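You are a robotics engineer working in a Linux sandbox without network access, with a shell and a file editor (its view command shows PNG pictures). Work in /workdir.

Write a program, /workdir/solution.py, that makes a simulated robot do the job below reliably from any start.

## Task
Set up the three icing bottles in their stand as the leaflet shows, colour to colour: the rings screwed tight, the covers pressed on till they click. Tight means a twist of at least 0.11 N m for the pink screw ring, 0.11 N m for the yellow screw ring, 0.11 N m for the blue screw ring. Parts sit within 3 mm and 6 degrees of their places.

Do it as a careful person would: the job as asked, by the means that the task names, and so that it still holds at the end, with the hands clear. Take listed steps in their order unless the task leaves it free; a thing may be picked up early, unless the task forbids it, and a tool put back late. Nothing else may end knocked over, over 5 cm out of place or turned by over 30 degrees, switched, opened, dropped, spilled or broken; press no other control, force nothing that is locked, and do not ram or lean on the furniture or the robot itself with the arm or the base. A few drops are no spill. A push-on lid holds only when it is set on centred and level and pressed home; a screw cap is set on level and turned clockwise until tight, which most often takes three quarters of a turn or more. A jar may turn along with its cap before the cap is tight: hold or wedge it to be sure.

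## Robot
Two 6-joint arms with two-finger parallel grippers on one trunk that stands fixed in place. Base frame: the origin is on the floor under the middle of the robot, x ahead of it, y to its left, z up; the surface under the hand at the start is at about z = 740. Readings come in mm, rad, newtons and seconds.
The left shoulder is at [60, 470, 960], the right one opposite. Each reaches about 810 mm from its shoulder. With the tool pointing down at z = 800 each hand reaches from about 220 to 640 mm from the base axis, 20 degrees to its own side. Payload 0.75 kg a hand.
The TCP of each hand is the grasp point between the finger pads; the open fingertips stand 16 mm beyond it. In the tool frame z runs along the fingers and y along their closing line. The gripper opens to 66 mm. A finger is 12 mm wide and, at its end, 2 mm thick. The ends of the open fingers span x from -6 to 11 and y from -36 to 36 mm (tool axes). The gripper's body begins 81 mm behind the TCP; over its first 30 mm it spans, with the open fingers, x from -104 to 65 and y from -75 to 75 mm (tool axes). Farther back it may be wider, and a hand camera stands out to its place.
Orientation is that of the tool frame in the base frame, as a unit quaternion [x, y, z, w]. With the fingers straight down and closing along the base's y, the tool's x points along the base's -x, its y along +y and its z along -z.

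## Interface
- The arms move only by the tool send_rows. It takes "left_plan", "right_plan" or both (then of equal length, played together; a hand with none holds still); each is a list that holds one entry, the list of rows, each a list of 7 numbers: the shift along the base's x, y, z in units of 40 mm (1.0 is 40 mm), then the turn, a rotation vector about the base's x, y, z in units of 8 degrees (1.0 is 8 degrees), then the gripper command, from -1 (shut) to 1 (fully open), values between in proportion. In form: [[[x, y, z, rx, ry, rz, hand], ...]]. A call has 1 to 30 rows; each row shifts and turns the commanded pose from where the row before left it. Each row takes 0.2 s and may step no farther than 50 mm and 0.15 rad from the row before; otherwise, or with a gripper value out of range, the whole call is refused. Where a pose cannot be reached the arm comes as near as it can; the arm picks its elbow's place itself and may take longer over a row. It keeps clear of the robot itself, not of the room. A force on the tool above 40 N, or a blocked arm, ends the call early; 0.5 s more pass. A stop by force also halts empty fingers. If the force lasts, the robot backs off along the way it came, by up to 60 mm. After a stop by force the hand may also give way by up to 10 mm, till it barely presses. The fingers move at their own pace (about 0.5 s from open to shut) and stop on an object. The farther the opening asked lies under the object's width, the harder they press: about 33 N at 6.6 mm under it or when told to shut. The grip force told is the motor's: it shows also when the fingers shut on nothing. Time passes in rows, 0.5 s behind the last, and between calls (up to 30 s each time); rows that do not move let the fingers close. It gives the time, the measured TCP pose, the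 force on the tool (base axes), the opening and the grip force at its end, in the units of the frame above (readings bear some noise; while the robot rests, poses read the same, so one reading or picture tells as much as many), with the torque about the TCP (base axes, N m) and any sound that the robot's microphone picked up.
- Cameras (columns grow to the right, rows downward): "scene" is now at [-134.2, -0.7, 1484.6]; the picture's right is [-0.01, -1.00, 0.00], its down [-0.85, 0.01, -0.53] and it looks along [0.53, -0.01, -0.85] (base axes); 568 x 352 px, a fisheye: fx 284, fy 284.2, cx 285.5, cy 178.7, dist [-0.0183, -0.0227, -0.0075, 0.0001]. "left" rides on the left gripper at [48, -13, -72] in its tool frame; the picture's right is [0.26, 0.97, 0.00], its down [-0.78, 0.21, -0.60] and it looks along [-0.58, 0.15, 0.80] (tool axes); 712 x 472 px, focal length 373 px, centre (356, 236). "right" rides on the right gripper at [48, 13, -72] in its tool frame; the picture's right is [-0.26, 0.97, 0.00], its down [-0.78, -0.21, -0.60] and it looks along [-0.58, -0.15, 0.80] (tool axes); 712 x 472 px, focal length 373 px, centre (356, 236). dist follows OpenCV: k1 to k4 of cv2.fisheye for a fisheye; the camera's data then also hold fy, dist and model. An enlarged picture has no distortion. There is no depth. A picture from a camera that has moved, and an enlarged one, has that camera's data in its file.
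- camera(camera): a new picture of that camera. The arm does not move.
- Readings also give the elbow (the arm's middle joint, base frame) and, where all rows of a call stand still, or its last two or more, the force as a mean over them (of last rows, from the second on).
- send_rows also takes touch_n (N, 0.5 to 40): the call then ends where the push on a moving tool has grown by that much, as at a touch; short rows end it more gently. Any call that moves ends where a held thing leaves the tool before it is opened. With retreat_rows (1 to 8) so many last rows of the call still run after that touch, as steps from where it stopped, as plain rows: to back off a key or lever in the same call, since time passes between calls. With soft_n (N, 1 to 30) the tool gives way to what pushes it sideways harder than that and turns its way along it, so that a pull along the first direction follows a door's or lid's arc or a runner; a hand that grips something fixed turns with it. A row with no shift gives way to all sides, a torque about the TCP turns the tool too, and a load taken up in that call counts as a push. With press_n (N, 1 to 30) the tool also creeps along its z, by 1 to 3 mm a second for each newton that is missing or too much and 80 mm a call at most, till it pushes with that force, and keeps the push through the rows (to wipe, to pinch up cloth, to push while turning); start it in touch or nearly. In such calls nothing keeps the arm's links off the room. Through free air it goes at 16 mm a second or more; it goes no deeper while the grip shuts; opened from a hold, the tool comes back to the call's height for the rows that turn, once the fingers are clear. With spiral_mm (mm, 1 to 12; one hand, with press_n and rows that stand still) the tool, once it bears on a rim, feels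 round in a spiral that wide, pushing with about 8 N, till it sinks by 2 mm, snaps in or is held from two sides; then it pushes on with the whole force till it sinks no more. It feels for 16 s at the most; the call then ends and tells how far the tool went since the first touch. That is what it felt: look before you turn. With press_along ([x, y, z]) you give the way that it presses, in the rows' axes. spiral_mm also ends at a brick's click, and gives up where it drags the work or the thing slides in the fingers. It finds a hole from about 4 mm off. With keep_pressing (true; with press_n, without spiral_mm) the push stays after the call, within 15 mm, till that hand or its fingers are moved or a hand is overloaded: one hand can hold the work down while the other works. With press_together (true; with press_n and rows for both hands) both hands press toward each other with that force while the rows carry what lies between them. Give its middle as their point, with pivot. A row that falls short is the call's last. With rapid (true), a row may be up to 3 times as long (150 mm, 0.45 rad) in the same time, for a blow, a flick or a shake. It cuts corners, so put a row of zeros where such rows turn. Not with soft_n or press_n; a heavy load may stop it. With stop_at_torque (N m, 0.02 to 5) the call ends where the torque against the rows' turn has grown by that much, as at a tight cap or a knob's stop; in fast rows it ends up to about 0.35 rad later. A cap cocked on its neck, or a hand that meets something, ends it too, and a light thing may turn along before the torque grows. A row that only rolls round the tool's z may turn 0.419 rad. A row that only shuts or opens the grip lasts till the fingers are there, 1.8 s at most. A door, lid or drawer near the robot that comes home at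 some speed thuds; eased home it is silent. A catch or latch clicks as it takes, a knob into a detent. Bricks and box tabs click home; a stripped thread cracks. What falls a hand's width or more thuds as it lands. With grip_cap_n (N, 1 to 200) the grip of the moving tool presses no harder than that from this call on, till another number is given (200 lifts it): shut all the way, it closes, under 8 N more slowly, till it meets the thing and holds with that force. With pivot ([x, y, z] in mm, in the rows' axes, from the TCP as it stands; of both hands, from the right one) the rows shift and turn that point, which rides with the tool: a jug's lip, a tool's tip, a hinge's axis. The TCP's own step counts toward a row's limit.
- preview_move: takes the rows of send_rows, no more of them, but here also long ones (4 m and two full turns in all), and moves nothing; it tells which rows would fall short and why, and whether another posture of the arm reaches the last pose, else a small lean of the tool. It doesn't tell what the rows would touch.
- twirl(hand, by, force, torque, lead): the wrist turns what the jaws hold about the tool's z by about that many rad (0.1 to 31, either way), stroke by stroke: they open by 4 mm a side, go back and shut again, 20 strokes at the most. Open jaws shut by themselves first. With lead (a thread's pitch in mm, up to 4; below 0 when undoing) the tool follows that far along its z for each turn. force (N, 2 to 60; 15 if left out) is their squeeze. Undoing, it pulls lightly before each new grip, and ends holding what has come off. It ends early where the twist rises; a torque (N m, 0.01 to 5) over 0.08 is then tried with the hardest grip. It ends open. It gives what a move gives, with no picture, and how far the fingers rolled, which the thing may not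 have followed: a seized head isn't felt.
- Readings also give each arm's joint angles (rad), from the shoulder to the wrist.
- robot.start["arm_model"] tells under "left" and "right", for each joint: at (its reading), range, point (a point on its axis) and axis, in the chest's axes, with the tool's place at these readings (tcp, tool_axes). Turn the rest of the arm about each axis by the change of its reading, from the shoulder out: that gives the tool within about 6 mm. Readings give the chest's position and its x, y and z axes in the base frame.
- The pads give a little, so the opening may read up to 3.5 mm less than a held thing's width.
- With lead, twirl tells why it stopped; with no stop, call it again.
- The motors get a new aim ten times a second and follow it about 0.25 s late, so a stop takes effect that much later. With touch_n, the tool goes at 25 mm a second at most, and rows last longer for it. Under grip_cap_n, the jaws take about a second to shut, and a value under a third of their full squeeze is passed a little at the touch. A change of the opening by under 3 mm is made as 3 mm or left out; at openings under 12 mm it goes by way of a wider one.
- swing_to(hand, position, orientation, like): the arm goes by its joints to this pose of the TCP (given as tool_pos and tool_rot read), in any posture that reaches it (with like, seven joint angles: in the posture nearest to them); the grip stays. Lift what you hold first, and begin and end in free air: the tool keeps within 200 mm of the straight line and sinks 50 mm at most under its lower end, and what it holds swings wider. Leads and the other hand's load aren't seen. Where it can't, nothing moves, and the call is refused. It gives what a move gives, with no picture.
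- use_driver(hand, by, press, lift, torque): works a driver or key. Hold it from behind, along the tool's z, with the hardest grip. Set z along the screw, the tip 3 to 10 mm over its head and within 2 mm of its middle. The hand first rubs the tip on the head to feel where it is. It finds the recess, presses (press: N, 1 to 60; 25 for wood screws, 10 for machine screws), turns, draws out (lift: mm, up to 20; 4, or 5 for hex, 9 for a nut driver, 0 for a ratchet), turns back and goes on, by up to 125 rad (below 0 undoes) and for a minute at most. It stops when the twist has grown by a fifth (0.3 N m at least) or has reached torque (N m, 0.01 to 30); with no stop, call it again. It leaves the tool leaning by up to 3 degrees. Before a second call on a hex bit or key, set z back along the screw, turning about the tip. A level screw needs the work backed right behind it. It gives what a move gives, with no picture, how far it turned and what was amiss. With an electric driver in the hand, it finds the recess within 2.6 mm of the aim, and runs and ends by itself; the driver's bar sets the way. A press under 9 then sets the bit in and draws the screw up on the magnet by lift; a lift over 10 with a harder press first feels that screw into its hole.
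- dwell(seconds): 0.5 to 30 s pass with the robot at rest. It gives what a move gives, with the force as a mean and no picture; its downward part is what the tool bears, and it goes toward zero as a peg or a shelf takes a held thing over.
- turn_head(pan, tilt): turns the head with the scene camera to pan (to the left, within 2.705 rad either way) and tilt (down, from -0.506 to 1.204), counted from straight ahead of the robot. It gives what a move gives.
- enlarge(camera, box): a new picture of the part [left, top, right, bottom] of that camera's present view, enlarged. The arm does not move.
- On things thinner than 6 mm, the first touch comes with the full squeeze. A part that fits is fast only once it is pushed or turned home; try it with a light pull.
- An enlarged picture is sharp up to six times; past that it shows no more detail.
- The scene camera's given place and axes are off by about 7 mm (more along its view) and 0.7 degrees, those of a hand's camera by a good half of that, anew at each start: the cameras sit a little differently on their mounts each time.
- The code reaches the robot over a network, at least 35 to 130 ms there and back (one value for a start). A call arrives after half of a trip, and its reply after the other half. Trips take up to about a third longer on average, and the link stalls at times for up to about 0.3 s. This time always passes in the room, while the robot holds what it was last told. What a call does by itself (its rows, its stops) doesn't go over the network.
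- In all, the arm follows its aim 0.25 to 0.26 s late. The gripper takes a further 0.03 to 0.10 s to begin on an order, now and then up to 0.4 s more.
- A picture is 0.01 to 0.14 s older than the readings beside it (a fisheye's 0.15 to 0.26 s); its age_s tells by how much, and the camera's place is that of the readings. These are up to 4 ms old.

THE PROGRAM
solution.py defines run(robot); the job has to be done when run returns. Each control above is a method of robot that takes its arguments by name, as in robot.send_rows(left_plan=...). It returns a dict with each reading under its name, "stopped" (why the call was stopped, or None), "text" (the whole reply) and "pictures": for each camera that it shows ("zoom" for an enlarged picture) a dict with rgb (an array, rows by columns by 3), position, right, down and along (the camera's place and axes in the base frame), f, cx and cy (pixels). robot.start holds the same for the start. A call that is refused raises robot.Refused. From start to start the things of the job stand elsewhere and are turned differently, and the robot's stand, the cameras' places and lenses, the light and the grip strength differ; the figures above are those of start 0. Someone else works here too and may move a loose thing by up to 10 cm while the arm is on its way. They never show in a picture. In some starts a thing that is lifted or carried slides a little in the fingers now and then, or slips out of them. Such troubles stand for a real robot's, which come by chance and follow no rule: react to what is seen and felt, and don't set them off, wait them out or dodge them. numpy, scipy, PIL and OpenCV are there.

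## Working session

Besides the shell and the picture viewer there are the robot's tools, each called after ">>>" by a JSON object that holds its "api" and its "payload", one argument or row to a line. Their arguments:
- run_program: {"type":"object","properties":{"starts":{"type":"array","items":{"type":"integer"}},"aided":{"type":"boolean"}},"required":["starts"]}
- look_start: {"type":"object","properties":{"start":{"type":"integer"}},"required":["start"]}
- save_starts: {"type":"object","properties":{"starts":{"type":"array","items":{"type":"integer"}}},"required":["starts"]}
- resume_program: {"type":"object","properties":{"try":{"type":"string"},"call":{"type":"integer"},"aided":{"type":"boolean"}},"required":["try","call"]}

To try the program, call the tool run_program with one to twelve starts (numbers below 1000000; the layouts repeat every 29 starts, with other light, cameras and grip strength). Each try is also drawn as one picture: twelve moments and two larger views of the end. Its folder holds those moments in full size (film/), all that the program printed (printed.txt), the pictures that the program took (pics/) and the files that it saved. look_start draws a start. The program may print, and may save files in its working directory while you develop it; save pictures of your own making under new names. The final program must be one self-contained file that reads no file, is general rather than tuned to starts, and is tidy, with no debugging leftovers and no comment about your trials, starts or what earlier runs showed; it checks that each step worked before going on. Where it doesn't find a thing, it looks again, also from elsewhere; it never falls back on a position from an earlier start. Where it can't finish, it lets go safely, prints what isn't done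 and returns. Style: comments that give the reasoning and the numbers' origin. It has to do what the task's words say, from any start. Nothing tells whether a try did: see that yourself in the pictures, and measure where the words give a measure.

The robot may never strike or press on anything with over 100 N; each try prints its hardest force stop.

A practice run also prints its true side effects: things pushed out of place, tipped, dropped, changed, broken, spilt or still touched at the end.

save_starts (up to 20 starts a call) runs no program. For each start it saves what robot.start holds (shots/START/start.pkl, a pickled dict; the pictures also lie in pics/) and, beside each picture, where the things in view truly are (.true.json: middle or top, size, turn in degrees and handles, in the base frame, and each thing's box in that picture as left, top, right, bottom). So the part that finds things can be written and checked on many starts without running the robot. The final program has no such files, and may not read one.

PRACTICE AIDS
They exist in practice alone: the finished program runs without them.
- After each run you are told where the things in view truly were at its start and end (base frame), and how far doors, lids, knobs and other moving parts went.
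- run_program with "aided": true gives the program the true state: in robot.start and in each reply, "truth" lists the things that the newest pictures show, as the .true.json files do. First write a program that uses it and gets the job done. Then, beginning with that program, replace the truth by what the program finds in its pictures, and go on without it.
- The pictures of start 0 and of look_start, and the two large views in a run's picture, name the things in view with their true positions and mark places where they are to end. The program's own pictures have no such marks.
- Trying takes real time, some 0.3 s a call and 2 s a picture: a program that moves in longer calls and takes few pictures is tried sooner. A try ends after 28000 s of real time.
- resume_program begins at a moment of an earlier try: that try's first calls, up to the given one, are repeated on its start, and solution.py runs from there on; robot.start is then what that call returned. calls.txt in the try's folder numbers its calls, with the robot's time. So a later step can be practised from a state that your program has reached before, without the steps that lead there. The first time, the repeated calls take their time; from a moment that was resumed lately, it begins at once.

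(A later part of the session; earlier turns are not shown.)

```bash
cd /workdir && cat src/p4*.py
```

```text
# ---------------------------------------------------------------- the arms

OPEN = 66.0     # mm, the widest opening of the fingers


class Trouble(Exception):
    """A step did not go as planned."""


def pointing(azimuth, tilt):
    """Tool axes with the fingers down, leaning ahead by tilt, closing level and across the azimuth."""
    return turn(UP * azimuth) @ turn((0, -tilt, 0)) @ np.diag([-1.0, 1.0, -1.0])


class Chain:
    """The geometry of one arm."""
    JOINTS = [0, 1, 3, 4, 5, 6]     # the third reading belongs to no joint
    REACH = 598.0                   # shoulder to wrist; stretched out it is 606
    LEAST_BEND = 0.45               # a straighter wrist makes the forearm spin

    def __init__(self, start, hand):
        model = start['arm_model'][hand]
        chest = frame(np.array(start['chest axes']).T, start['chest position'])
        self.rest, self.limits, points, axes = (np.array(model[key])[self.JOINTS]
                                                for key in ('at', 'range', 'point', 'axis'))
        self.points, self.axes = apply(chest, points), unit(axes @ chest[:3, :3].T)
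        self.tool = chest @ frame(Rotation.from_matrix(np.array(model['tool_axes']).T).as_matrix(), model['tcp'])
        self.shoulder = self.points[1]
        self.wrist = apply(inverse(self.tool), self.points[4])

    def forward(self, joints):
        """The tool's pose, and a point and the direction of each joint's axis."""
        rotation, shift, points, axes = np.eye(3), np.zeros(3), [], []
        for point, axis, angle in zip(self.points, self.axes, joints - self.rest):
            points.append(rotation @ point + shift)
            axes.append(rotation @ axis)
            rotation = rotation @ turn(axis * angle)
            shift = points[-1] - rotation @ point
        return frame(rotation, shift) @ self.tool, np.array(points), np.array(axes)

    def pose(self, joints):
        return self.forward(joints)[0]

    def jacobian(self, joints, point):
        """The step about the point for a radian of each joint."""
        _, points, axes = self.forward(joints)
        return np.vstack([np.cross(axes, point - points).T, axes.T])

    def solve(self, pose, joints):
        """The joint angles for a pose, in the posture of the given ones."""
        weights = np.array([1, 1, 1, 200, 200, 200.0])
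        for _ in range(40):
            reached, points, axes = self.forward(joints)
            miss = step_between(reached, pose) * weights
            if np.abs(miss).max() < 0.01:
                break
            rows = np.vstack([np.cross(axes, reached[:3, 3] - points).T, axes.T]) * weights[:, None]
            step = np.linalg.solve(rows.T @ rows + np.eye(6), rows.T @ miss)
            joints = joints + step * min(1, 0.3 / np.abs(step).max())
        return joints

    def stretch(self, pose):
        return np.linalg.norm(apply(pose, self.wrist) - self.shoulder)

    def bearing(self, point):
        return np.arctan2(point[1] - self.shoulder[1], point[0] - self.shoulder[0])

    def posture(self, pose):
        """Joint angles for the pose with the elbow up and the wrist bent down, or None."""
        if not 200 < self.stretch(pose) < self.REACH:
            return None
        guess = np.array([self.rest[0], 0.5, 1.2, 0, 1.2, 0])
        guess[0] += self.axes[0, 2] * wrap(self.bearing(apply(pose, self.wrist)) - self.bearing(self.points[4]))
        guess[5] = turn_vector(self.pose(guess)[:3, :3].T @ pose[:3, :3]) @ self.tool[:3, :3].T @ self.axes[5]
        joints = self.solve(pose, guess)
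        fits = np.abs(step_between(self.pose(joints), pose)).max() < 0.02 and joints[4] > self.LEAST_BEND \
            and np.all((joints > self.limits[:, 0] + 0.1) & (joints < self.limits[:, 1] - 0.1))
        return joints if fits else None


class Fingers:
    """The two wedge fingers in the tool frame, as measured in the hand pictures.

    Corners are (x, distance outward from the opening, z).
    """
    TIP = [(8.1, 0, 16), (8.1, 1.8, 16), (-1.6, 0, 16), (-1.6, 1.8, 16)]
    WEDGE = TIP + [(20.5, 6.2, -48), (20.5, 30, -48), (-23.6, 6.2, -48), (-23.6, 30, -48)]
    KNUCKLE = [(x, y, z) for x, z in ((17, -26), (27, -33), (31, -42), (31, -60), (0, -60)) for y in (4.5, 42)]
    EDGES = [((8.1, 1.8, 16), (14.25, 14.9, -14)), ((8.1, -0.05, 16), (-1.6, -0.05, 16)),
             ((-1.6, -0.05, 16), (-17.4, 4.3, -30))]

    def __init__(self, opening):
        self.opening = opening
        shares = np.linspace(0.12, 0.88, 12)[:, None]
        ends = [pair for edge in self.EDGES for pair in self.sides(edge)]
        self.points = np.vstack([a + (b - a) * shares for a, b in ends])
        self.tangents = np.repeat([unit(b - a) for a, b in ends], len(shares), axis=0)
        self.lengths = np.repeat([np.linalg.norm(b - a) / 15 for a, b in ends], len(shares))

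    def sides(self, corners):
        return [(np.array(corners) + (0, self.opening / 2, 0)) * (1, side, 1) for side in (1, -1)]

    def lines_seen_from(self, eye):
        """From 40 mm of opening on, the hand's camera sees all these edges."""
        return np.arange(len(self.points))

    def hide(self, view, tool):
        for corners in self.sides(self.WEDGE) + self.sides(self.KNUCKLE):
            hull = cv2.convexHull(np.rint(view.project(apply(tool, corners))).astype(np.int32))
            cv2.fillConvexPoly(view.free, hull, 0)
        view.free = cv2.erode(view.free, np.ones((7, 7)))


class Angles:
    """Six joint errors that the belief may correct."""

    def __init__(self):
        self.value = np.zeros(6)

    def correct(self, step):
        self.value = self.value + step


class Arm:
    """One arm with its camera. All poses here are true ones: the readings' errors are taken out.

    A joint comes to rest off its aim: by the sag, and by the slack of its friction to the
    one side or the other. The aims allow for both, so the arm stops where it is meant to.
    """
    # Both were fitted on moves there and back. The sag grows with the hand's lever about the joint,
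    # and the friction with that load.
    SAG = np.array([0, 51, 21, 0, 40, 0]) / 1e6         # rad for each mm of lever
    SLACK, GRIT = np.array([2.5, 4, 3.5, 3, 3, 3]) / 1000, 0.65     # rad unloaded, and the share of the sag
    LEAST = np.array([0.3, 1.2, 0.7, 1.2, 0.7, 3]) / 1000   # rad: smaller moves are left out
    PLAY = np.array([0.7, 0.8, 1, 2, 2, 2]) / 1000      # rad: error that changes from place to place

    def __init__(self, robot, hand, belief):
        self.robot, self.hand, self.belief = robot, hand, belief
        self.chain = Chain(robot.start, hand)
        self.joints = self.chain.rest.copy()
        self.extra_sag = np.zeros(6)        # what the moves have shown beyond the fit
        self.guess_aim()
        self.opening = self.asked_opening = OPEN
        self.reply, self.sounds = robot.start, ''
        self.grey = None
        self.given_mount = inverse(self.chain.tool) @ given_eye(robot.start['pictures'][hand])
        self.offsets, self.play, self.mount = Angles(), Angles(), Placed()
        self.forget_calibration()

    def forget_calibration(self):
        """The task gives 2 to 6 degrees for the tool, most of it in the wrist, and for the camera
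        on its mount about 4 mm, more along its view, and 0.4 degrees."""
        self.offsets.value, self.play.value, self.mount.pose = np.zeros(6), np.zeros(6), self.given_mount
        self.belief.fade(self.offsets, 0, np.radians([1, 0.7, 0.7, 2, 1.5, 3.5]))
        self.belief.fade(self.play, 0, self.PLAY)
        self.belief.fade(self.mount, 0, [3.5, 3, 4, 0.005, 0.005, 0.005])

    # ---- where it is

    def true_joints(self):
        return self.joints + self.offsets.value + self.play.value

    def tool(self):
        return self.chain.pose(self.true_joints())

    place = tool

    def eye(self):
        return self.tool() @ self.mount.pose

    def links(self, point):
        """How the joints' errors shift a point that the hand carries."""
        joints = self.chain.jacobian(self.true_joints(), point)
        return [(self.offsets, joints), (self.play, joints)]

    def eye_links(self, point):
        """How the calibration's errors shift what the camera shows at the point."""
        mount = carry(self.eye()[:3, 3], point) @ both(self.tool()[:3, :3])
        return [(member, -matrix) for member, matrix in self.links(point) + [(self.mount, mount)]]

    def call(self, name, **arguments):
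        """Calls the robot and takes in the readings."""
        try:
            self.reply = reply = getattr(self.robot, name)(**arguments)
        except self.robot.Refused as refusal:
            self.guess_aim()
            raise Trouble(f'the robot refused a move of the {self.hand} arm: {refusal}') from None
        before = self.joints
        # The position is read to 0.1 mm, the angles only to a milliradian: both are weighed.
        joints = np.array(reply[self.hand + '_joint angles'])[Chain.JOINTS]
        read = frame(Rotation.from_quat(reply[self.hand + '_tool_rot']).as_matrix(), reply[self.hand + '_tool_pos'])
        pose = self.chain.pose(joints)
        weights = 1 / np.array([0.12, 0.12, 0.12, 0.0012, 0.0012, 0.0012])
        rows = self.chain.jacobian(joints, pose[:3, 3]) * weights[:, None]
        self.joints = joints + np.linalg.solve(rows.T @ rows + np.eye(6) / 0.0006 ** 2,
                                               rows.T @ (step_between(pose, read) * weights))
        self.opening = reply[self.hand + '_opening']
        self.sounds += reply.get('heard') or ''
        keep = np.exp(-np.linalg.norm(self.joints - before) / 0.3 - 0.03)
        self.play.value = self.play.value * keep
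        self.belief.fade(self.play, keep, self.PLAY * np.sqrt(1 - keep ** 2))
        return reply

    def picture(self):
        return self.robot.camera(camera=self.hand)['pictures'][self.hand]

    def view(self):
        view = View(self.picture(), self.eye(), self.grey)
        Fingers(self.opening).hide(view, self.tool())
        return view

    # ---- the aim, which is the pose that the motors are told

    def sag_and_slack(self, joints):
        sag = self.SAG * self.chain.jacobian(joints, self.chain.pose(joints)[:3, 3])[2]
        return sag + self.extra_sag, self.SLACK + self.GRIT * np.abs(sag)

    def guess_aim(self):
        """At the start and after a stop the robot sets the aim by itself, so that the hand barely presses."""
        self.aim, self.aim_is_known = self.chain.pose(self.joints + self.sag_and_slack(self.joints)[0]), False

    def relax(self, pull=0.0):
        """Aims each joint at where it stands, plus the pull, so that nothing springs or creeps.

        The aim is given outright. From then on the sum of the rows tells it exactly.
        """
        aim = self.chain.pose(self.joints + self.sag_and_slack(self.joints)[0] + pull)
        self.call('swing_to', hand=self.hand, position=aim[:3, 3].tolist(),
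                  orientation=Rotation.from_matrix(aim[:3, :3]).as_quat().tolist(),
                  like=np.insert(self.joints, 2, 0).tolist())
        self.aim, self.aim_is_known = aim, True

    def lead(self):
        """How far each joint's aim lies ahead of the joint."""
        return self.chain.solve(self.aim, self.joints) - self.joints

    def send(self, steps, **options):
        """Sends steps of the aim as rows, split where they are too long for one."""
        rows = []
        for step in steps:
            parts = int(max(np.linalg.norm(step[:3]) / 48, np.linalg.norm(step[3:]) / 0.1401)) + 1
            row = np.r_[step[:3] / 40 / parts, np.degrees(step[3:]) / 8 / parts, 2 * self.asked_opening / OPEN - 1]
            rows += [row.tolist()] * parts
            self.aim = stepped(self.aim, step)
        for first in range(0, len(rows), 30):
            reply = self.call('send_rows', **{self.hand + '_plan': [rows[first:first + 30]]}, **options)
            if reply['stopped']:
                self.guess_aim()
                break
        return reply

    def send_aims(self, aims, **options):
        """Takes the aim through a list of joint angles, one row each."""
        poses = [self.aim] + [self.chain.pose(joints) for joints in aims]
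        return self.send([step_between(*pair) for pair in zip(poses, poses[1:])], **options)

    # ---- moving

    def follow(self, path, loaded=False):
        """Goes through a list of true joint angles, one row each. A load makes the joints lag."""
        if not self.aim_is_known:
            self.relax()
        errors = self.offsets.value + self.play.value
        here, lead, ways, runs, aims = self.joints, self.lead(), np.zeros(6), np.zeros(6), []
        for joints in path:
            step = joints - errors - here
            step *= np.abs(step) > self.LEAST
            runs = np.where(step * ways < 0, 0, runs) + np.abs(step)
            ways = np.where(step, np.sign(step), ways)
            sag, slack = self.sag_and_slack(here + step)
            before, lead = lead, np.where(step, sag + ways * slack, lead)
            if not aims:    # a jerk would throw the joints anywhere in their slack, so it is taken up gently
                aims = [here + before + (lead - before) * share for share in (0.5, 0.9)]
            here = here + step
            aims.append(here + lead)
        aims[-1:] = [aims[-2] + (aims[-1] - aims[-2]) * share for share in (0.5, 0.85, 1)]
        if self.send_aims(aims)['stopped']:
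            raise Trouble(f'the {self.hand} arm was stopped on its way')
        if not loaded:      # a joint that has run a fair way stands at the edge of its slack
            surplus = np.clip(self.lead() - lead, -0.01, 0.01)
            self.extra_sag = 0.9 * self.extra_sag + 0.3 * np.minimum(runs / 0.02, 1) * surplus
        self.ways, self.runs = ways, runs

    def line_to(self, pose, pace, start=None):
        """Joint angles along the straight line to the pose, `pace` mm apart."""
        joints = self.true_joints() if start is None else start
        begin = self.chain.pose(joints)
        step = step_between(begin, pose)
        count = int(max(np.linalg.norm(step[:3]), 250 * np.linalg.norm(step[3:])) / pace) + 1
        path = []
        for k in range(1, count + 1):
            joints = self.chain.solve(stepped(begin, step * k / count), joints)
            path.append(joints)
        return path

    def slide(self, pose, pace=10.0, loaded=False):
        self.follow(self.line_to(pose, pace), loaded)

    def raised(self, pose, height):
        """The pose lifted to the height, drawn in toward the shoulder if the arm is too short for that."""
        pose = shifted(pose, UP * max(height - pose[2, 3], 0))
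        inward = unit((self.chain.shoulder - pose[:3, 3]) * (1, 1, 0))
        while self.chain.stretch(pose) > Chain.REACH - 3:
            pose = shifted(pose, 2 * inward)
        return pose

    def travel(self, pose, height):
        """Rises to the height, swings over by the joints and comes down to the pose."""
        path = self.line_to(self.raised(self.tool(), height), 20)
        end = self.chain.posture(pose)
        if end is None:
            raise Trouble(f'the {self.hand} arm does not reach that place')
        over = self.chain.solve(self.raised(pose, height), end)
        count = int(np.max(np.abs(over - path[-1]) / (0.06, 0.06, 0.08, 0.11, 0.11, 0.11))) + 1
        path += list(np.linspace(path[-1], over, count + 1)[1:])
        self.follow(path + self.line_to(pose, 15, over))

    def home_in(self, point, target):
        """Lowers the point (tool frame) to the target in short steps, steering as it goes.

        While the arm keeps sinking, its joints stay at the edges of their slack and follow small
        changes to within half a millimetre. Only the base joint may have to turn back.
        """
        for _ in range(16):
            place = apply(self.tool(), point)
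            miss = target - place
            if miss[2] > -1:
                break
            sag, slack = self.sag_and_slack(self.joints)
            strain = self.lead() - sag
            if strain[1] > slack[1] + 0.025:
                raise Trouble(f'the {self.hand} hand has come down on something')
            across = self.chain.jacobian(self.true_joints(), place)[:3, 0]
            swing = miss @ across / (across @ across)
            step = 0.6 * (miss - swing * across) * (1, 1, 0) + UP * max(miss[2], min(miss[2] / 4, -2.5))
            if swing * strain[0] > 0:
                step += 0.8 * swing * across
            elif abs(swing) * np.linalg.norm(across) > 0.45:
                step += (0.8 * (np.sign(swing) * slack[0] - strain[0]) + 0.5 * swing) * across
            if self.send([np.r_[step / 3, 0, 0, 0]] * 3)['stopped']:
                raise Trouble(f'the {self.hand} hand has come down on something')

    def push(self, step, count, **options):
        """Takes a straight step in so many rows, and tells whether a stop has ended it."""
        start = self.aim
        if not self.send([step / count] * count, **options)['stopped']:
            return False
        # Such a stop leaves the aim on the step's line.
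        self.aim = stepped(start, step * (step_between(start, self.aim) @ step) / (step @ step))
        return True

    def feel_down(self, depth, force):
        return self.push(np.r_[-UP * depth, 0, 0, 0], min(int(depth) + 1, 30), touch_n=force)

    def roll(self):
        """How far the last joint is turned, clockwise as seen from behind the hand."""
        return self.joints[5] * np.sign(self.chain.axes[5] @ self.chain.tool[:3, 2])

    def roll_by(self, angle, **options):
        """Turns the last joint alone. About any axis but the aim's own, the hand would wander off."""
        return self.push(np.r_[0, 0, 0, self.aim[:3, 2] * angle], int(abs(angle) / 0.1401) + 1, **options)

    def twist(self):
        """The clockwise twist that the hand applies, with the friction of the last joint in it."""
        return -np.dot(self.reply[self.hand + '_moment'], self.aim[:3, 2])

    def lean_on(self, depth):
        """Presses down harder, as for this many mm. Each joint is aimed ahead by its share of the load,
        since a straight step would make the soft arm skid sideways."""
        shares = -self.chain.jacobian(self.joints, self.chain.pose(self.joints)[:3, 3])[2]
        step = shares * depth / (shares @ shares)
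        return self.send_aims(self.joints + self.lead() + np.outer((0.5, 1), step))

    def grip(self, opening, **options):
        self.asked_opening = opening
        return self.send([np.zeros(6)], **options)
```

```bash
cd /workdir && cat src/p5*.py
```

```text
# ---------------------------------------------------------------- what is where

class World:
    """The robot's picture of the table, kept up to date by looking."""
    HOLE = Shape([(0, 30), (7, 30)])            # the board around a coupler, which hides its foot
    AREA = ((250, 760), (-440, 640))            # the part of the table that the arms can work on

    def __init__(self, robot):
        self.robot, self.belief = robot, Belief()
        self.left, self.right = (Arm(robot, hand, self.belief) for hand in ('left', 'right'))
        self.stand = Thing('stand', STAND, WALNUT, level=TABLE)
        self.bottles = {c: Thing(c + ' bottle', BOTTLE, PALE[c], 50) for c in COLOURS}
        self.couplers = [Thing('coupler', COUPLER, WHITE, 19, BOARD - 7) for _ in COLOURS]
        self.nozzles = {c: Thing(m + ' nozzle', NOZZLES[m], METAL[m], 7.5) for c, m in NOZZLE_OF.items()}
        self.rings = {c: Thing(c + ' ring', RING, PLASTIC[c], 10) for c in COLOURS}
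        self.covers = {c: Thing(c + ' cover', COVER, PLASTIC[c], 17) for c in COLOURS}
        self.things = [*self.covers.values(), *self.rings.values(), *self.bottles.values(),
                       *self.couplers, *self.nozzles.values(), self.stand]
        self.boards = []        # as (shape, pose)
        self.head = Head(robot, self.belief)

    def put(self, thing, pose, spread, holder=None):
        thing.pose, thing.holder = pose, holder
        self.belief.fade(thing, 0, spread)

    def standing(self):
        return [thing for thing in self.things if thing.is_located() and not thing.in_hand()]

    def clearance(self, points, but=()):
        """How far each point is from the table's boards and from all but the given things."""
        solids = self.boards + [(thing.shape, thing.place()) for thing in self.standing() if thing not in but]
        return np.min([shape.distance(apply(inverse(pose), points)) for shape, pose in solids], axis=0, initial=1000)

    def around(self, thing):
        """All else that may hide the thing, as (shape, pose)."""
        others = [(other.shape, other.place()) for other in self.things
                  if other is not thing and other.is_located()]
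        if thing in self.couplers and thing.is_located() and abs(thing.place()[2, 3] - thing.level) < 3:
            others.append((self.HOLE, thing.place()))
        return others

    def sight(self, camera, view, thing):
        """Matches the thing where it is believed to be, and learns from it. Gives the fit, or None."""
        view.eye = camera.eye()
        others, pose = self.around(thing), thing.place()
        links = thing.links(pose[:3, 3]) + camera.eye_links(pose[:3, 3])
        doubt = self.belief.doubt(links)
        reach = min(3 * np.sqrt(np.linalg.eigvalsh(doubt[:3, :3])[-1]) + 0.5, 35)
        if thing.in_hand():     # it may have slid down in the fingers, and its walls match at any height
            starts = [view.search(thing.shape, shifted(pose, -slide * pose[:3, 2]), reach,
                                  camera.tool()[:3, [0, 2]].T, others) for slide in (0, 3, 6, 9)]
        elif reach > 15 and thing is not self.stand:
            starts = [view.search(thing.shape, start, 5, others=others)
                      for start in view.candidates(thing.shape, thing.paint, pose, reach)[:2]]
        else:
            starts = [view.search(thing.shape, pose, reach, others=others)]
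        freedom = 4 * doubt + variances([0.5, 0.5, 0.5, 0.005, 0.005, 0.01])
        fits = [view.fit(thing.shape, start, freedom, others, 3 if reach < 10 else 5) for start in starts]
        # The first start is the likeliest; another has to be clearly better.
        fit = max(fits, key=lambda fit: fit.support + 0.05 * (fit is fits[0]), default=None)
        support, length = (0.52, 15) if thing.in_hand() else (0.6, 25)      # the fingers hide much of what they hold
        if fit is None or fit.support < support or fit.length < length:
            return None
        if thing.holder is None and view.paint_share(thing.paint, thing.shape, fit.pose, others) < 0.4:
            return None     # its neighbour of the same shape may have come to stand there
        miss, information = step_between(pose, fit.pose), self.trusted(view, thing, fit)
        down, weight = np.r_[-pose[:3, 2], 0, 0, 0], self.belief.weight(links, information)
        if thing.in_hand() and down @ weight @ miss > 3 * np.sqrt(down @ weight @ down):
            self.belief.fade(thing, 1, [np.r_[4 * thing.pose[:3, 2], 0, 0, 0]])     # it has slid
        fit.surprise = miss @ self.belief.weight(links, information) @ miss
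        if fit.surprise > 30:
            return None
        self.belief.learn(links, miss, information)
        view.eye = camera.eye()
        return fit

    @staticmethod
    def trusted(view, thing, fit):
        """The fit's information, less what small errors of the shape and of the edges take from it."""
        sight = apply(fit.pose, UP * thing.shape.height / 2) - view.eye[:3, 3]
        size = np.hypot(thing.shape.radius, thing.shape.height / 2)
        blur = 0.1 + 0.3 / view.scale_at(fit.pose[:3, 3])       # mm
        floor = variances([blur] * 3 + [2 * blur / size] * 3)
        floor[:3, :3] += np.outer(sight, sight) * (blur / size) ** 2
        return fit.information @ np.linalg.inv(np.eye(6) + floor @ fit.information)

    def in_view(self, view, thing):
        """Whether a fair share of the thing's lines is open to the camera."""
        pose = thing.place()
        middle = view.project(apply(pose, UP * thing.shape.height / 2))
        margin = thing.shape.radius * view.scale_at(pose[:3, 3])
        if np.any(middle < -margin) or np.any(middle > view.size + margin):
            return False
        whole = thing.shape.lengths[thing.shape.lines_seen_from(apply(inverse(pose), view.eye[:3, 3]))].sum()
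        return view.lines(thing.shape, pose, self.around(thing))[3].sum() > min(0.3 * whole, 70)

    def look(self, arm, wanted=(), unjudged=None):
        """Takes a hand picture and learns from all that it shows. Gives the view and the fits.

        A wanted thing that is not found at once is sought farther and farther from its place.
        """
        view, fits = arm.view(), {}
        for spread in (0, 0, 3, 9):     # what was missed may be found once the rest has set the camera right
            for thing in [thing for thing in self.things if thing.holder is arm] + self.standing():
                if fits.get(thing) or thing is unjudged or (spread and thing not in wanted) \
                        or not (thing.in_hand() or self.in_view(view, thing)):
                    continue
                self.belief.fade(thing, 1, spread * np.array(
                    [0.6, 0.1, 0.6, 0.005, 0.03, 0.01] if thing.in_hand() else [1, 1, 0.1, 0, 0, 0.012]))
                fits[thing] = self.sight(arm, view, thing)
        return view, fits

    def inspect(self, arm, thing, rise):
        """The pose of a part that should sit in its seat but may stick up to `rise` mm higher, or None."""
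        view = self.look(arm, [self.stand], unjudged=thing)[0]
        others, home = self.around(thing), thing.place()
        fits = [view.fit(thing.shape, shifted(home, UP * height), variances([1, 1, 2, 0.05, 0.05, 0.03]), others, 5)
                for height in np.arange(0, rise + 3, 2.5)]
        fit = max(fits, key=lambda fit: fit.support)
        return fit if fit.support > 0.6 and fit.length > 25 \
            and view.paint_share(thing.paint, thing.shape, fit.pose, others) > 0.4 else None

    # ---- finding things anew

    def find(self, view, thing, middle, reach):
        """Poses of the thing within reach of the point (x, y) that match the picture, best first."""
        starts = [start for start in view.candidates(thing.shape, thing.paint, upright((*middle, thing.level)), reach)
                  if self.clearance(np.r_[start[:2, 3], BOARD + 10], [self.stand]) > 5]     # no other thing's place
        found = []
        for start in starts[:30 if thing.round else 8]:
            others = self.around(thing) + [(self.HOLE, start)] * (thing in self.couplers)
            for yaw in [0] if thing.round else np.radians([-30, 0, 30]):
                guess = view.search(thing.shape, start @ upright((0, 0, 0), yaw), 5, others=others)
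                fit = view.fit(thing.shape, guess, variances([6, 6, 6, 0.01, 0.01, 0.2]), others, 3)
                merit = fit.support * view.paint_share(thing.paint, thing.shape, fit.pose, others)
                if merit > 0.55 and fit.length > 25:
                    found.append((merit, upright(view.at_height(fit.pose[:3, 3], thing.level), yaw_of(fit.pose))))
        return [pose for _, pose in sorted(found, key=lambda pair: -pair[0])]

    def find_stand(self, view, middle, reach):
        """Poses of the stand that its three dots allow."""
        dots = [[pose[:2, 3] for pose in
                 self.find(view, Thing('dot', DOT, PLASTIC[c], level=TABLE + STAND.height), middle, reach)]
                for c in COLOURS]
        return [upright((*yellow, TABLE), np.arctan2(*(blue - pink)[::-1])) @ upright((0, -DOT_Y, 0))
                for pink, yellow, blue in itertools.product(*dots)
                if abs(np.linalg.norm(blue - pink) - 160) < 10 and np.linalg.norm(pink + blue - 2 * yellow) < 12]

    def find_boards(self, view):
        """The rectangles that the boards cover: there wood shows both at a board's top and at its foot."""
        pitch = 4
        grid = np.stack(np.meshgrid(*(np.arange(*span, pitch) for span in self.AREA), [BOARD]), axis=-1)[:, :, 0]
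        wood = np.minimum(view.likeness(BEECH, grid), view.likeness(BEECH, grid - 12 * UP)) > 0.5
        wood[wood] = view.sees(grid[wood], [(STAND, self.stand.pose)] * self.stand.is_located())
        count, labels = cv2.connectedComponents(cv2.morphologyEx(np.uint8(wood), cv2.MORPH_OPEN, np.ones((3, 3))))
        self.boards = []
        for points in (grid[labels == label] for label in range(1, count)):
            if len(points) * pitch ** 2 > 120 ** 2:
                middle, size, angle = cv2.minAreaRect(np.float32(points[:, :2]))
                shape = Shape([(z, pitch / 2, *np.divide(size, 2)) for z in (0, BOARD - TABLE)], spacing=100)
                self.boards.append((shape, upright((*middle, TABLE), np.radians(angle))))

    def discover(self, camera, view, thing, middle, reach):
        """Seeks a loose thing whose place is not known, and ties it to the errors of the camera that finds it."""
        view.eye = camera.eye()
        poses = self.find_stand(view, middle, reach) if thing is self.stand else self.find(view, thing, middle, reach)
        if camera is self.head and thing.missed_at is not None:     # the hand has had the closer look
            poses = [pose for pose in poses if np.linalg.norm((pose[:3, 3] - thing.missed_at)[:2]) > 10]
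        if not poses:
            return
        pose = poses[0]
        if len(self.boards) > 1 and self.clearance(pose[:3, 3], self.things) > 1:
            pose = frame(pose[:3, :3], view.at_height(pose[:3, 3], TABLE))
        astray = thing in self.couplers and thing.missed_at is not None     # it may have left its hole
        self.put(thing, pose, [40, 40, 4 if astray else 0.2, 0.002, 0.002, 1])
        fit = view.fit(thing.shape, pose, variances([6, 6, 6, 0.01, 0.01, 0.1]), self.around(thing), 4)
        self.belief.learn(thing.links(pose[:3, 3]) + camera.eye_links(pose[:3, 3]),
                          step_between(pose, fit.pose), self.trusted(view, thing, fit))

    def survey(self):
        """Looks over the whole table with the scene camera. Tells whether a thing stands in a new place."""
        view = self.head.view(self.AREA)
        whole = np.mean(self.AREA, axis=1), np.ptp(self.AREA, axis=1) / 2
        loose = [thing for thing in self.things if thing.holder is None]
        earlier = [thing.pose[:3, 3] for thing in loose if thing.pose is not None]
        for thing in loose:
            if thing.pose is not None and not self.sight(self.head, view, thing):
                thing.pose = None
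        if self.stand.pose is None:
            self.discover(self.head, view, self.stand, *whole)
        self.find_boards(view)
        for thing in loose:
            if thing.pose is None and thing is not self.stand:
                self.discover(self.head, view, thing, *whole)
        return any(all(np.linalg.norm(thing.pose[:3, 3] - place) > 5 for place in earlier)
                   for thing in loose if thing.pose is not None)

    def seek(self, arm, thing):
        """Goes over the table with the hand's camera till it finds the thing, nearest its last place first."""
        last = arm.chain.shoulder + (480, 0, 0) if thing.missed_at is None else thing.missed_at
        points = sorted(np.array(list(itertools.product((380, 560), range(-340, 511, 170), [BOARD]))),
                        key=lambda point: np.linalg.norm(point - last))
        while not thing.is_located():
            if not points:
                raise Trouble(f'the {thing.name} is not to be found')
            point = points.pop(0)
            pose = self.viewpoint(arm, point, 290, 0, 0.1)
            if pose is not None:
                arm.travel(pose, TABLE + 200)
                self.discover(arm, self.look(arm)[0], thing, point[:2], 200)

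    # ---- calibration

    def forget(self):
        for camera in (self.left, self.right, self.head):
            camera.forget_calibration()
        for thing in self.things:
            thing.pose = None

    def gauge_fingers(self, arm):
        """Finds how the camera sits on the hand, from the fingers at two openings over the bare table."""
        for opening in (42, 66):
            arm.grip(opening)
            picture, fingers, tool = arm.picture(), Fingers(arm.opening), arm.tool()
            links = arm.links(tool[:3, 3]) + arm.eye_links(tool[:3, 3])
            freedom = 4 * self.belief.doubt(links)
            # With all dark tones made one, the fingers' own facets cannot be taken for their outline.
            flat = np.maximum(picture['rgb'], np.uint8(0.5 * np.percentile(picture['rgb'], 80)))
            outline, view = View(dict(picture, rgb=flat), arm.eye()), View(picture, arm.eye())
            start = outline.search(fingers, tool, 9, view.eye[:3, :2].T)
            fit = max((outline.fit(fingers, start, freedom, width=width) for width in (6, 12, 20)),
                      key=lambda fit: fit.support)
            fit = view.fit(fingers, fit.pose, freedom, width=2.5)
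            if fit.support < 0.7:
                raise Trouble(f'the {arm.hand} camera does not show the fingers')
            floor = variances([0.2, 0.2, 0.3, 0.003, 0.003, 0.003])
            self.belief.learn(links, step_between(tool, fit.pose),
                              fit.information @ np.linalg.inv(np.eye(6) + floor @ fit.information))
        fingers.hide(view, fit.pose)
        arm.grey = view.gauge_grey()

    def viewpoint(self, arm, point, distance, swing, tilt):
        """A tool pose that shows the point clear of the fingers, or None.

        `swing` turns the hand away from the line from the shoulder.
        """
        sight = unit(arm.mount.pose[:3, :3] @ (0, -0.22, 1))
        for more in np.radians([0, 10, 20, 30]):
            axes = pointing(arm.chain.bearing(point) + swing, tilt + more)
            pose = frame(axes, point - axes @ (arm.mount.pose[:3, 3] + distance * sight))
            if arm.chain.posture(pose) is not None:
                return pose
        return None

    def calibrate(self, arm, groups):
        """Looks at groups of things from several sides, which shows the errors of the joints."""
        for group, views in groups:
            if not any(thing.is_located() for thing in group):
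                self.seek(arm, group[0])
            middle = np.mean([thing.middle() for thing in group if thing.is_located()], axis=0)
            for distance, swing, tilt in views:
                pose = self.viewpoint(arm, middle, distance, np.radians(swing), np.radians(tilt))
                if pose is not None and pose[2, 3] > TABLE + 135:
                    arm.travel(pose, TABLE + 160)
                    self.look(arm)


class Head:
    """The scene camera, turned to the table once and then left so."""
    TILE = 76       # px of the fisheye; enlarged about 7 times, a tile shows all the detail there is

    def __init__(self, robot, belief):
        self.robot, self.belief = robot, belief
        robot.turn_head(pan=0.0, tilt=0.85)
        self.lens = robot.camera(camera='scene')['pictures']['scene']
        self.place = Placed()
        self.forget_calibration()

    def forget_calibration(self):
        self.place.pose = given_eye(self.lens)
        self.belief.fade(self.place, 0, [7, 7, 8, 0.01, 0.01, 0.01])    # the task's 7 mm and 0.7 degrees

    def eye(self):
        return self.place.pose

    def eye_links(self, point):
        return [(self.place, -carry(self.eye()[:3, 3], point))]

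    def view(self, area):
        """A sharp picture of this part of the table, ((x0, x1), (y0, y1)), and of what stands on it."""
        lens = self.lens
        points = np.array(list(itertools.product(*np.linspace(*np.transpose(area), 5).T, (TABLE, TABLE + 100))))
        matrix = np.array([[lens['f'], 0, lens['cx']], [0, lens['fy'], lens['cy']], [0, 0, 1.0]])
        pixels = cv2.fisheye.projectPoints(apply(inverse(self.eye()), points)[None], np.zeros(3), np.zeros(3),
                                           matrix, np.array(lens['dist'], float))[0][0]
        low, high = pixels.min(axis=0), pixels.max(axis=0)
        counts = np.ceil((high - low) / self.TILE).astype(int)
        lefts, tops = ((low + high)[k] / 2 + self.TILE * (np.arange(counts[k]) - counts[k] / 2) for k in (0, 1))
        zooms = [self.robot.enlarge(camera='scene', box=[int(left - 3), int(top - 3), int(left + self.TILE + 3),
                                                         int(top + self.TILE + 3)])['pictures']['zoom']
                 for left in lefts for top in tops]
        view = View(stitched(zooms, 1800), self.eye())
        view.gauge_grey()
        return view
```

```bash
cd /workdir && cat src/p6*.py
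```

```text
# ---------------------------------------------------------------- taking and setting down

PINCH = np.array([3.0, 0, 12])      # the middle of the pads' ends, in the tool frame
TIPS = np.array([3.2, 0, 16])       # midway between the fingertips


def hand_points(opening):
    """Points on the outside of the fingers, the camera and the gripper's body, in the tool frame."""
    wedge = np.reshape(Fingers(opening).sides(Fingers.WEDGE), (2, 2, 4, 3))
    along = [tip + (root - tip) * share for tip, root in wedge for share in np.linspace(0, 1, 9)]
    camera = itertools.product(range(30, 81, 10), range(-40, 41, 10), (-46,))
    body = itertools.product(np.linspace(-104, 65, 13), np.linspace(-75, 75, 11), (-76,))
    return np.vstack([*along, *Fingers(opening).sides(Fingers.KNUCKLE), list(camera), list(body)])


class Handler:
    """One arm at work on the things."""
    ROOM = 20       # mm by which the fingers open wider than the part
    SEATED = [0.4, 0.4, 0.4, 0.01, 0.01, 0.02]      # the play of a part in its seat
    STROKE = 4.2    # rad: 30 rows, and well within the range of the last joint
    TIGHT = 0.2     # N m as read: the task's 0.11, up to 0.05 of joint friction, and a margin

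    def __init__(self, world, arm):
        self.world, self.arm = world, arm

    def load(self):
        return next((thing for thing in self.world.things if thing.holder is self.arm), None)

    def get_clear(self):
        """Takes the strain off the arm, and opens the fingers unless they carry a part."""
        arm = self.arm
        arm.relax()
        if self.load() and not self.grips(self.load()):
            self.load().lose()
        if arm.asked_opening == 0 and not self.load():
            arm.grip(min(arm.opening + 10, OPEN))

    # ---- planning

    def is_clear(self, tool, thing, opening):
        points = apply(tool, hand_points(opening))
        return points[:, 2].min() > TABLE + 1 and self.world.clearance(points, [thing]).min() > 2

    def effort(self, tool):
        """How awkward a tool pose is. Near full stretch the arm follows its aim badly."""
        chain = self.arm.chain
        above = shifted(tool, UP * 50)
        if chain.posture(tool) is None or chain.posture(above) is None:
            return np.inf
        swing = wrap(np.arctan2(-tool[0, 1], tool[1, 1]) - chain.bearing(tool[:3, 3]))
        return np.degrees(abs(swing)) / 10 + max(chain.stretch(above) - 555, 0) / 2

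    def grasps(self, thing, pose, tilt):
        """The tool poses with this tilt that hold the thing at the pose."""
        bearing = self.arm.chain.bearing(pose[:3, 3])
        swings = np.radians(np.arange(-90, 91, 15)) if thing.round \
            else wrap(yaw_of(pose) + np.arange(4) * np.pi / 2 - bearing)
        turns = [pointing(bearing + swing, tilt) for swing in sorted(swings, key=abs) if abs(swing) < 2]
        return [frame(axes, apply(pose, UP * thing.waist) - axes @ PINCH) for axes in turns]

    def handiest(self, thing, pose, tilt, room):
        """The effort and the pose of the first of these grasps that is within reach and clear."""
        for tool in self.grasps(thing, pose, tilt):
            if self.effort(tool) < np.inf and self.is_clear(tool, thing, thing.width() + room):
                return self.effort(tool), tool
        return np.inf, None

    def plan(self, thing, goal, room, rigid=False):
        """Where to take the thing so that the same hold also brings it upright to the goal.

        The thing may arrive turned about its axis, unless the move is to be rigid.
        """
        place, plans = thing.place(), [(np.inf, None)]
        for tilt in np.radians(np.arange(0, 49, 4)):
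            if rigid:
                options = [(self.effort(tool) + self.effort(goal @ inverse(place) @ tool), tool)
                           for tool in self.grasps(thing, place, tilt)
                           if self.is_clear(tool, thing, thing.width() + room)]
            else:
                effort, tool = self.handiest(thing, place, tilt, room)
                options = [(effort + self.handiest(thing, goal, tilt, 14)[0], tool)]
            plans += [(effort + np.degrees(tilt), tool) for effort, tool in options]
        effort, tool = min(plans, key=lambda plan: plan[0])
        if effort == np.inf:
            raise Trouble(f'the {self.arm.hand} hand finds no way to take the {thing.name}')
        return tool

    def top_near(self, point, radius):
        """The height of the tallest thing that stands within this radius of the point."""
        return max([TABLE] + [thing.top() for thing in self.world.standing()
                              if np.linalg.norm((thing.middle() - point)[:2]) < radius + thing.shape.radius])

    def cruise(self):
        """A height of the TCP at which the hand and its load pass over everything."""
        tallest = max(thing.top() if thing.is_located() else TABLE + 140       # a finished bottle in its pocket
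                      for thing in self.world.things if not thing.in_hand())
        return tallest + 34 + (self.load().waist if self.load() else 6)

    @staticmethod
    def behind(tool, height):
        """A pose above the tool pose and a little behind it, from where the camera sees what lies under it."""
        return shifted(tool, UP * height + 28 * unit(tool[:3, 0] * (1, 1, 0)))

    def come_down(self, tool, point, height):
        """Goes over the tool pose, this high, and then down to it, steering the point (tool frame)."""
        arm = self.arm
        path = arm.line_to(shifted(tool, UP * max(height, 28)), 10)
        path += arm.line_to(shifted(tool, UP * 28), 6, path[-1])
        arm.follow(path + arm.line_to(shifted(tool, UP * 18), 3, path[-1]))
        arm.home_in(point, apply(tool, point))

    # ---- taking

    def reach_round(self, thing, plan, room):
        """Brings the open fingers round the thing. `plan` gives the tool pose."""
        world, arm = self.world, self.arm
        arm.asked_opening = min(thing.width() + room, OPEN)
        tool = plan()
        hover = self.top_near(thing.middle(), 15) - apply(tool, PINCH)[2] + 20
        arm.travel(self.behind(tool, hover + 15), self.cruise())
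        world.belief.fade(thing, 1, [1, 1, 0, 0, 0, 0.02] if thing.holder else [2, 2, 0, 0, 0, 0.05])
        if not world.look(arm, [world.stand, thing])[1].get(thing):
            if thing.holder is None:
                thing.lose()
            raise Trouble(f'the {thing.name} is not where it was')
        self.come_down(plan(), PINCH, hover)
        world.belief.fade(thing, 1, [0.5, 0.5, 0, 0, 0, 0.01])
        if not world.look(arm, [thing])[1].get(thing):
            raise Trouble(f'the {thing.name} is not between the fingers')

    def grips(self, thing):
        """Whether the opening fits the thing. The pads give, so it reads about a millimetre less."""
        return abs(self.arm.opening + 1 - thing.width()) < 4

    def shut_on(self, thing):
        self.arm.grip(0)
        if not self.grips(thing):
            raise Trouble(f'the fingers have missed the {thing.name}')

    def pick(self, thing, seat):
        world, arm = self.world, self.arm
        self.reach_round(thing, lambda: self.plan(thing, seat.place(), self.ROOM), self.ROOM)
        self.shut_on(thing)
        held = inverse(arm.tool()) @ thing.place()
        held[1, 3] -= apply(held, UP * thing.waist)[1]
        world.put(thing, held, [0.7, 0.4, 0.7, 0.03, 0.03, 0.02], arm)
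        arm.slide(shifted(arm.tool(), UP * 12), 3)
        arm.slide(shifted(arm.tool(), UP * 25), 8)
        if not world.look(arm, [thing])[1].get(thing):
            raise Trouble(f'the {thing.name} is not in the hand')

    # ---- setting down

    def tool_for(self, thing, goal):
        """The tool pose that brings the held thing to the goal."""
        tilt = np.arccos(abs(thing.pose[2, 2]))
        wish = self.handiest(thing, goal, tilt, 8)[1]
        if wish is None:
            raise Trouble(f'the {self.arm.hand} hand finds no way to set the {thing.name} in its place')
        yaw = yaw_of(wish @ thing.pose)
        if not thing.round:
            yaw += wrap(yaw_of(goal) - yaw, np.pi / 2)
        return upright(goal[:3, 3], yaw) @ inverse(thing.pose)

    def look_at_both(self, thing, seat):
        """Looks afresh at the held thing and at what it is to go on."""
        world = self.world
        world.belief.fade(world.stand, 1, [0.7, 0.7, 0.1, 0, 0, 0.002])
        world.belief.fade(thing, 1, [0.3, 0.1, 0.3, 0.005, 0.01, 0.005])
        fits = world.look(self.arm, [thing, world.stand])[1]
        if not fits.get(thing):
            raise Trouble(f'the {thing.name} is not in the hand')
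        return any(fit for other, fit in fits.items() if other.root() is world.stand)

    def bring_over(self, thing, seat):
        """Brings the held thing over its seat. Gives the height of the tallest thing there, above the seat."""
        arm = self.arm
        clear = self.top_near(seat.place()[:3, 3], 5) - seat.place()[2, 3]
        tool = shifted(self.tool_for(thing, seat.place()), UP * (clear + 32))
        # The camera of a hand that leans far looks out over the seat, so the hand is set more upright.
        for most in (0.5, 0.15):
            pose = tool @ frame(turn((0, max(np.pi - lean_of(tool) - most, 0), 0)))
            arm.travel(tool if arm.chain.posture(pose) is None else pose, self.cruise())
            if self.look_at_both(thing, seat):
                return clear
        raise Trouble(f'the {seat.base.name} is not where it was')

    def line_up(self, thing, seat, height, nudge):
        """Brings the held thing from this height to just above where it enters its seat.

        The nudge shifts it along the camera's view, the way in which a picture tells the least.
        """
        for _ in range(3):
            aside = nudge * unit(self.arm.eye()[:3, 2] * (1, 1, 0))
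            tool = self.tool_for(thing, shifted(seat.place(), aside))
            self.come_down(shifted(tool, UP * (seat.entry + 3)), thing.pose[:3, 3], height)
            self.look_at_both(thing, seat)
            if np.linalg.norm((self.miss(thing, seat) - aside)[:2]) < 0.8:
                break
            height = 0

    @staticmethod
    def miss(thing, seat):
        return thing.place()[:3, 3] - seat.place()[:3, 3]

    def set_in(self, thing, seat):
        """Sets the held thing in its seat and lets go."""
        arm = self.arm
        height = self.bring_over(thing, seat) + 15 - seat.entry
        for nudge in (0, 0, 1, -1, 0, 2, -2):
            self.line_up(thing, seat, height, nudge)
            for _ in range(3):      # the aim runs ahead of the hand, so one try may end short of any touch
                if arm.feel_down(self.miss(thing, seat)[2] + 8, 5):
                    break
            if self.miss(thing, seat)[2] < seat.bite:
                break
            height = 0
        else:
            raise Trouble(f'the {thing.name} does not go into its place')
        # A part that is held stiffly binds in its guide; eased a little, it slides home by its own weight.
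        arm.grip(thing.width() + 3)
        self.world.put(thing, self.seated(thing, seat), self.SEATED, seat.base)
        self.let_go(thing, 14)

    @staticmethod
    def seated(thing, seat):
        """The pose that the thing takes in the seat, in the frame of the seat's base."""
        yaw = yaw_of(inverse(seat.base.place()) @ thing.place())
        return upright(seat.pose[:3, 3], yaw if thing.round else yaw - wrap(yaw, np.pi / 2))

    def check(self, thing, seat):
        """Makes sure that a part sits as the task asks: within 3 mm and 6 degrees."""
        world, arm = self.world, self.arm
        for swing in (None, 0.5, -0.5):
            if swing is not None:
                pose = world.viewpoint(arm, thing.middle(), 150, swing, 0.1)
                if pose is None:
                    continue
                arm.travel(pose, self.cruise())
            fit = world.inspect(arm, thing, seat.entry)
            if fit is not None:
                found = inverse(seat.base.place()) @ fit.pose
                miss = found[:3, 3] - seat.pose[:3, 3]
                miss[2] = max(miss[2], 0)       # it cannot lie below its seat
                if np.linalg.norm(miss) < 2.8 and lean_of(found) < np.radians(6):
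                    return
        if fit is None:
            thing.lose()
        else:
            world.put(thing, found, [1, 1, 2, 0.04, 0.04, 0.04], seat.base)
        raise Trouble(f'the {thing.name} does not sit in its place')

    def put_down(self, thing):
        """Stands the held thing on a free spot of the table in front of this arm's shoulder."""
        world, arm = self.world, self.arm
        spots = [upright((x, arm.chain.shoulder[1] * share, TABLE)) for share in (0.8, 0.95) for x in (350, 290)]
        spot = max(spots, key=lambda spot: min(world.clearance(spot[:3, 3]), 60))
        tool = self.tool_for(thing, spot)
        arm.travel(shifted(tool, UP * 35), self.cruise())
        arm.slide(shifted(tool, UP * 12), 3)
        for _ in range(2):
            if arm.feel_down(20, 5):
                break
        arm.grip(thing.width() + 3)
        world.put(thing, upright((*thing.place()[:2, 3], TABLE), yaw_of(thing.place())), [3, 3, 0.2, 0.002, 0.002, 0.05])
        self.let_go(thing, 14)

    def let_go(self, thing, room):
        self.arm.grip(min(thing.width() + room, OPEN))
        self.withdraw(thing)

    def withdraw(self, thing):
        arm = self.arm
        height = self.top_near(thing.middle(), 15) - apply(arm.tool(), PINCH)[2] + 15
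        path = arm.line_to(shifted(arm.tool(), UP * height), 6)
        arm.follow(path + arm.line_to(self.behind(arm.tool(), height + 10), 10, path[-1]))

    # ---- screwing and pressing

    def over(self, thing, height, point):
        """The upright tool pose whose point (tool frame) lies at this height on the thing's axis."""
        axes = pointing(self.arm.chain.bearing(thing.middle()), 0)
        return frame(axes, apply(thing.place(), UP * height) - axes @ point)

    def screw(self, ring, seat):
        """Turns the ring down to the seat, stroke by stroke, and gives the twist at its end.

        The square pocket holds the bottle. The hand stays at one height, at which it has the
        ring's wall all the way and its fingertips keep clear of the bottle's shoulder.
        """
        arm = self.arm
        height = seat.pose[2, 3] + 23 - ring.pose[2, 3]
        self.reach_round(ring, lambda: self.over(ring, height, np.zeros(3)), 10)
        centred = arm.chain.solve(self.over(ring, height, np.zeros(3)), arm.true_joints())
        azimuth, turned, twist = arm.roll(), 0.0, 0.0
        while twist < self.TIGHT and turned < 2 * np.pi * (THREAD_TURNS + 1):
            # The other joints creep while the wrist rolls, so each stroke draws them back.
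            arm.relax(1.5 * (centred - arm.true_joints()) * (1, 1, 1, 1, 1, 0))
            arm.roll_by(-self.STROKE / 2 - arm.roll())
            self.shut_on(ring)
            if arm.roll_by(self.STROKE, stop_at_torque=0.12) or arm.twist() > 0.16:
                twist = self.tighten()
                arm.relax()
            turned += arm.roll() + self.STROKE / 2
            arm.grip(ring.width() + 10)
        arm.roll_by(azimuth - arm.roll())
        self.world.put(ring, self.seated(ring, seat), self.SEATED, seat.base)
        self.let_go(ring, 10)
        return twist

    def tighten(self):
        """Turns on in small steps while the ring resists. Gives the twist as the mean of two readings."""
        arm, twists = self.arm, [0.0]
        for _ in range(16):
            arm.roll_by(0.035)
            twists.append(arm.twist())
            if np.mean(twists[-2:]) > self.TIGHT + 0.08 or (len(twists) > 6 and max(twists[-4:]) < 0.13):
                break
        return np.convolve(twists, (0.5, 0.5), 'valid').max()

    def press(self, cover):
        """Presses the cover home with the fingertips. Tells whether it has clicked."""
        world, arm = self.world, self.arm
        arm.asked_opening = cover.width() + 14
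        arm.travel(self.behind(self.over(cover, cover.shape.height, TIPS), 35), self.cruise())
        if not world.look(arm, [world.stand, cover])[1].get(cover):
            raise Trouble(f'the {cover.name} is not where it was')
        arm.asked_opening = 12      # both fingertips then stand on its flat top
        self.come_down(self.over(cover, cover.shape.height + 2, TIPS), TIPS, 0)
        arm.push(np.r_[-UP * 3, 0, 0, 0], 2)
        for _ in range(16):
            reply = arm.lean_on(3)
            if 'snap' in arm.sounds or reply['stopped'] or reply[arm.hand + '_force'][2] > 33:
                break
        arm.relax()
        self.withdraw(cover)
        return 'snap' in arm.sounds

    # ---- sliding the stand

    def crowding(self, waypoints):
        """By how much, on average, the stand would come nearer than 12 mm to anything on this way."""
        world = self.world
        rim = STAND.points[np.abs(STAND.points[:, 2] - STAND.levels[2, 0]) < 0.01][::2] + 4 * UP
        poses = [world.stand.pose] + waypoints
        rims = [apply(stepped(start, step_between(start, end) * share), rim)
                for start, end in zip(poses, poses[1:]) for share in np.linspace(0.1, 1, 10)]
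        riders = [thing for thing in world.things if thing.root() is world.stand]
        return np.mean(np.maximum(12 - world.clearance(np.array(rims), riders).min(axis=1), 0))

    def slide_stand(self, waypoints):
        """Slides the stand through these poses, by the bottle in its middle."""
        world, arm, stand = self.world, self.arm, self.world.stand
        bottle = world.bottles['yellow']
        self.reach_round(bottle, lambda: self.plan(bottle, waypoints[-1] @ bottle.pose, 12, rigid=True), 12)
        self.shut_on(bottle)
        for goal in waypoints:
            hold = inverse(stand.pose) @ arm.tool()
            way = step_between(stand.pose, goal)[:3]
            # The stand's 8 N of friction leave it about 14 mm behind the soft arm's aim.
            arm.slide(shifted(goal, way * min(14 / np.linalg.norm(way), 1)) @ hold, 8, loaded=True)
            moved = arm.tool() @ inverse(hold)
            world.put(stand, upright((*moved[:2, 3], TABLE), yaw_of(moved)), [3, 3, 0.2, 0.002, 0.002, 0.05])
            world.belief.fade(bottle, 1, [0.3, 0.3, 3, 0.02, 0.02, 0.02])
            world.look(arm, [stand])
        arm.relax()
        arm.grip(bottle.width() + 3)
        world.put(bottle, self.seated(bottle, Seat(stand, (0, 0, POCKET_Z))), self.SEATED, stand)
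        world.belief.fade(stand, 1, [2, 2, 0, 0, 0, 0.02])
        self.let_go(bottle, 12)
        if not world.look(arm, [stand])[1].get(stand) or np.linalg.norm((stand.pose - goal)[:3, 3]) > 20:
            raise Trouble('the stand has not come along')
```

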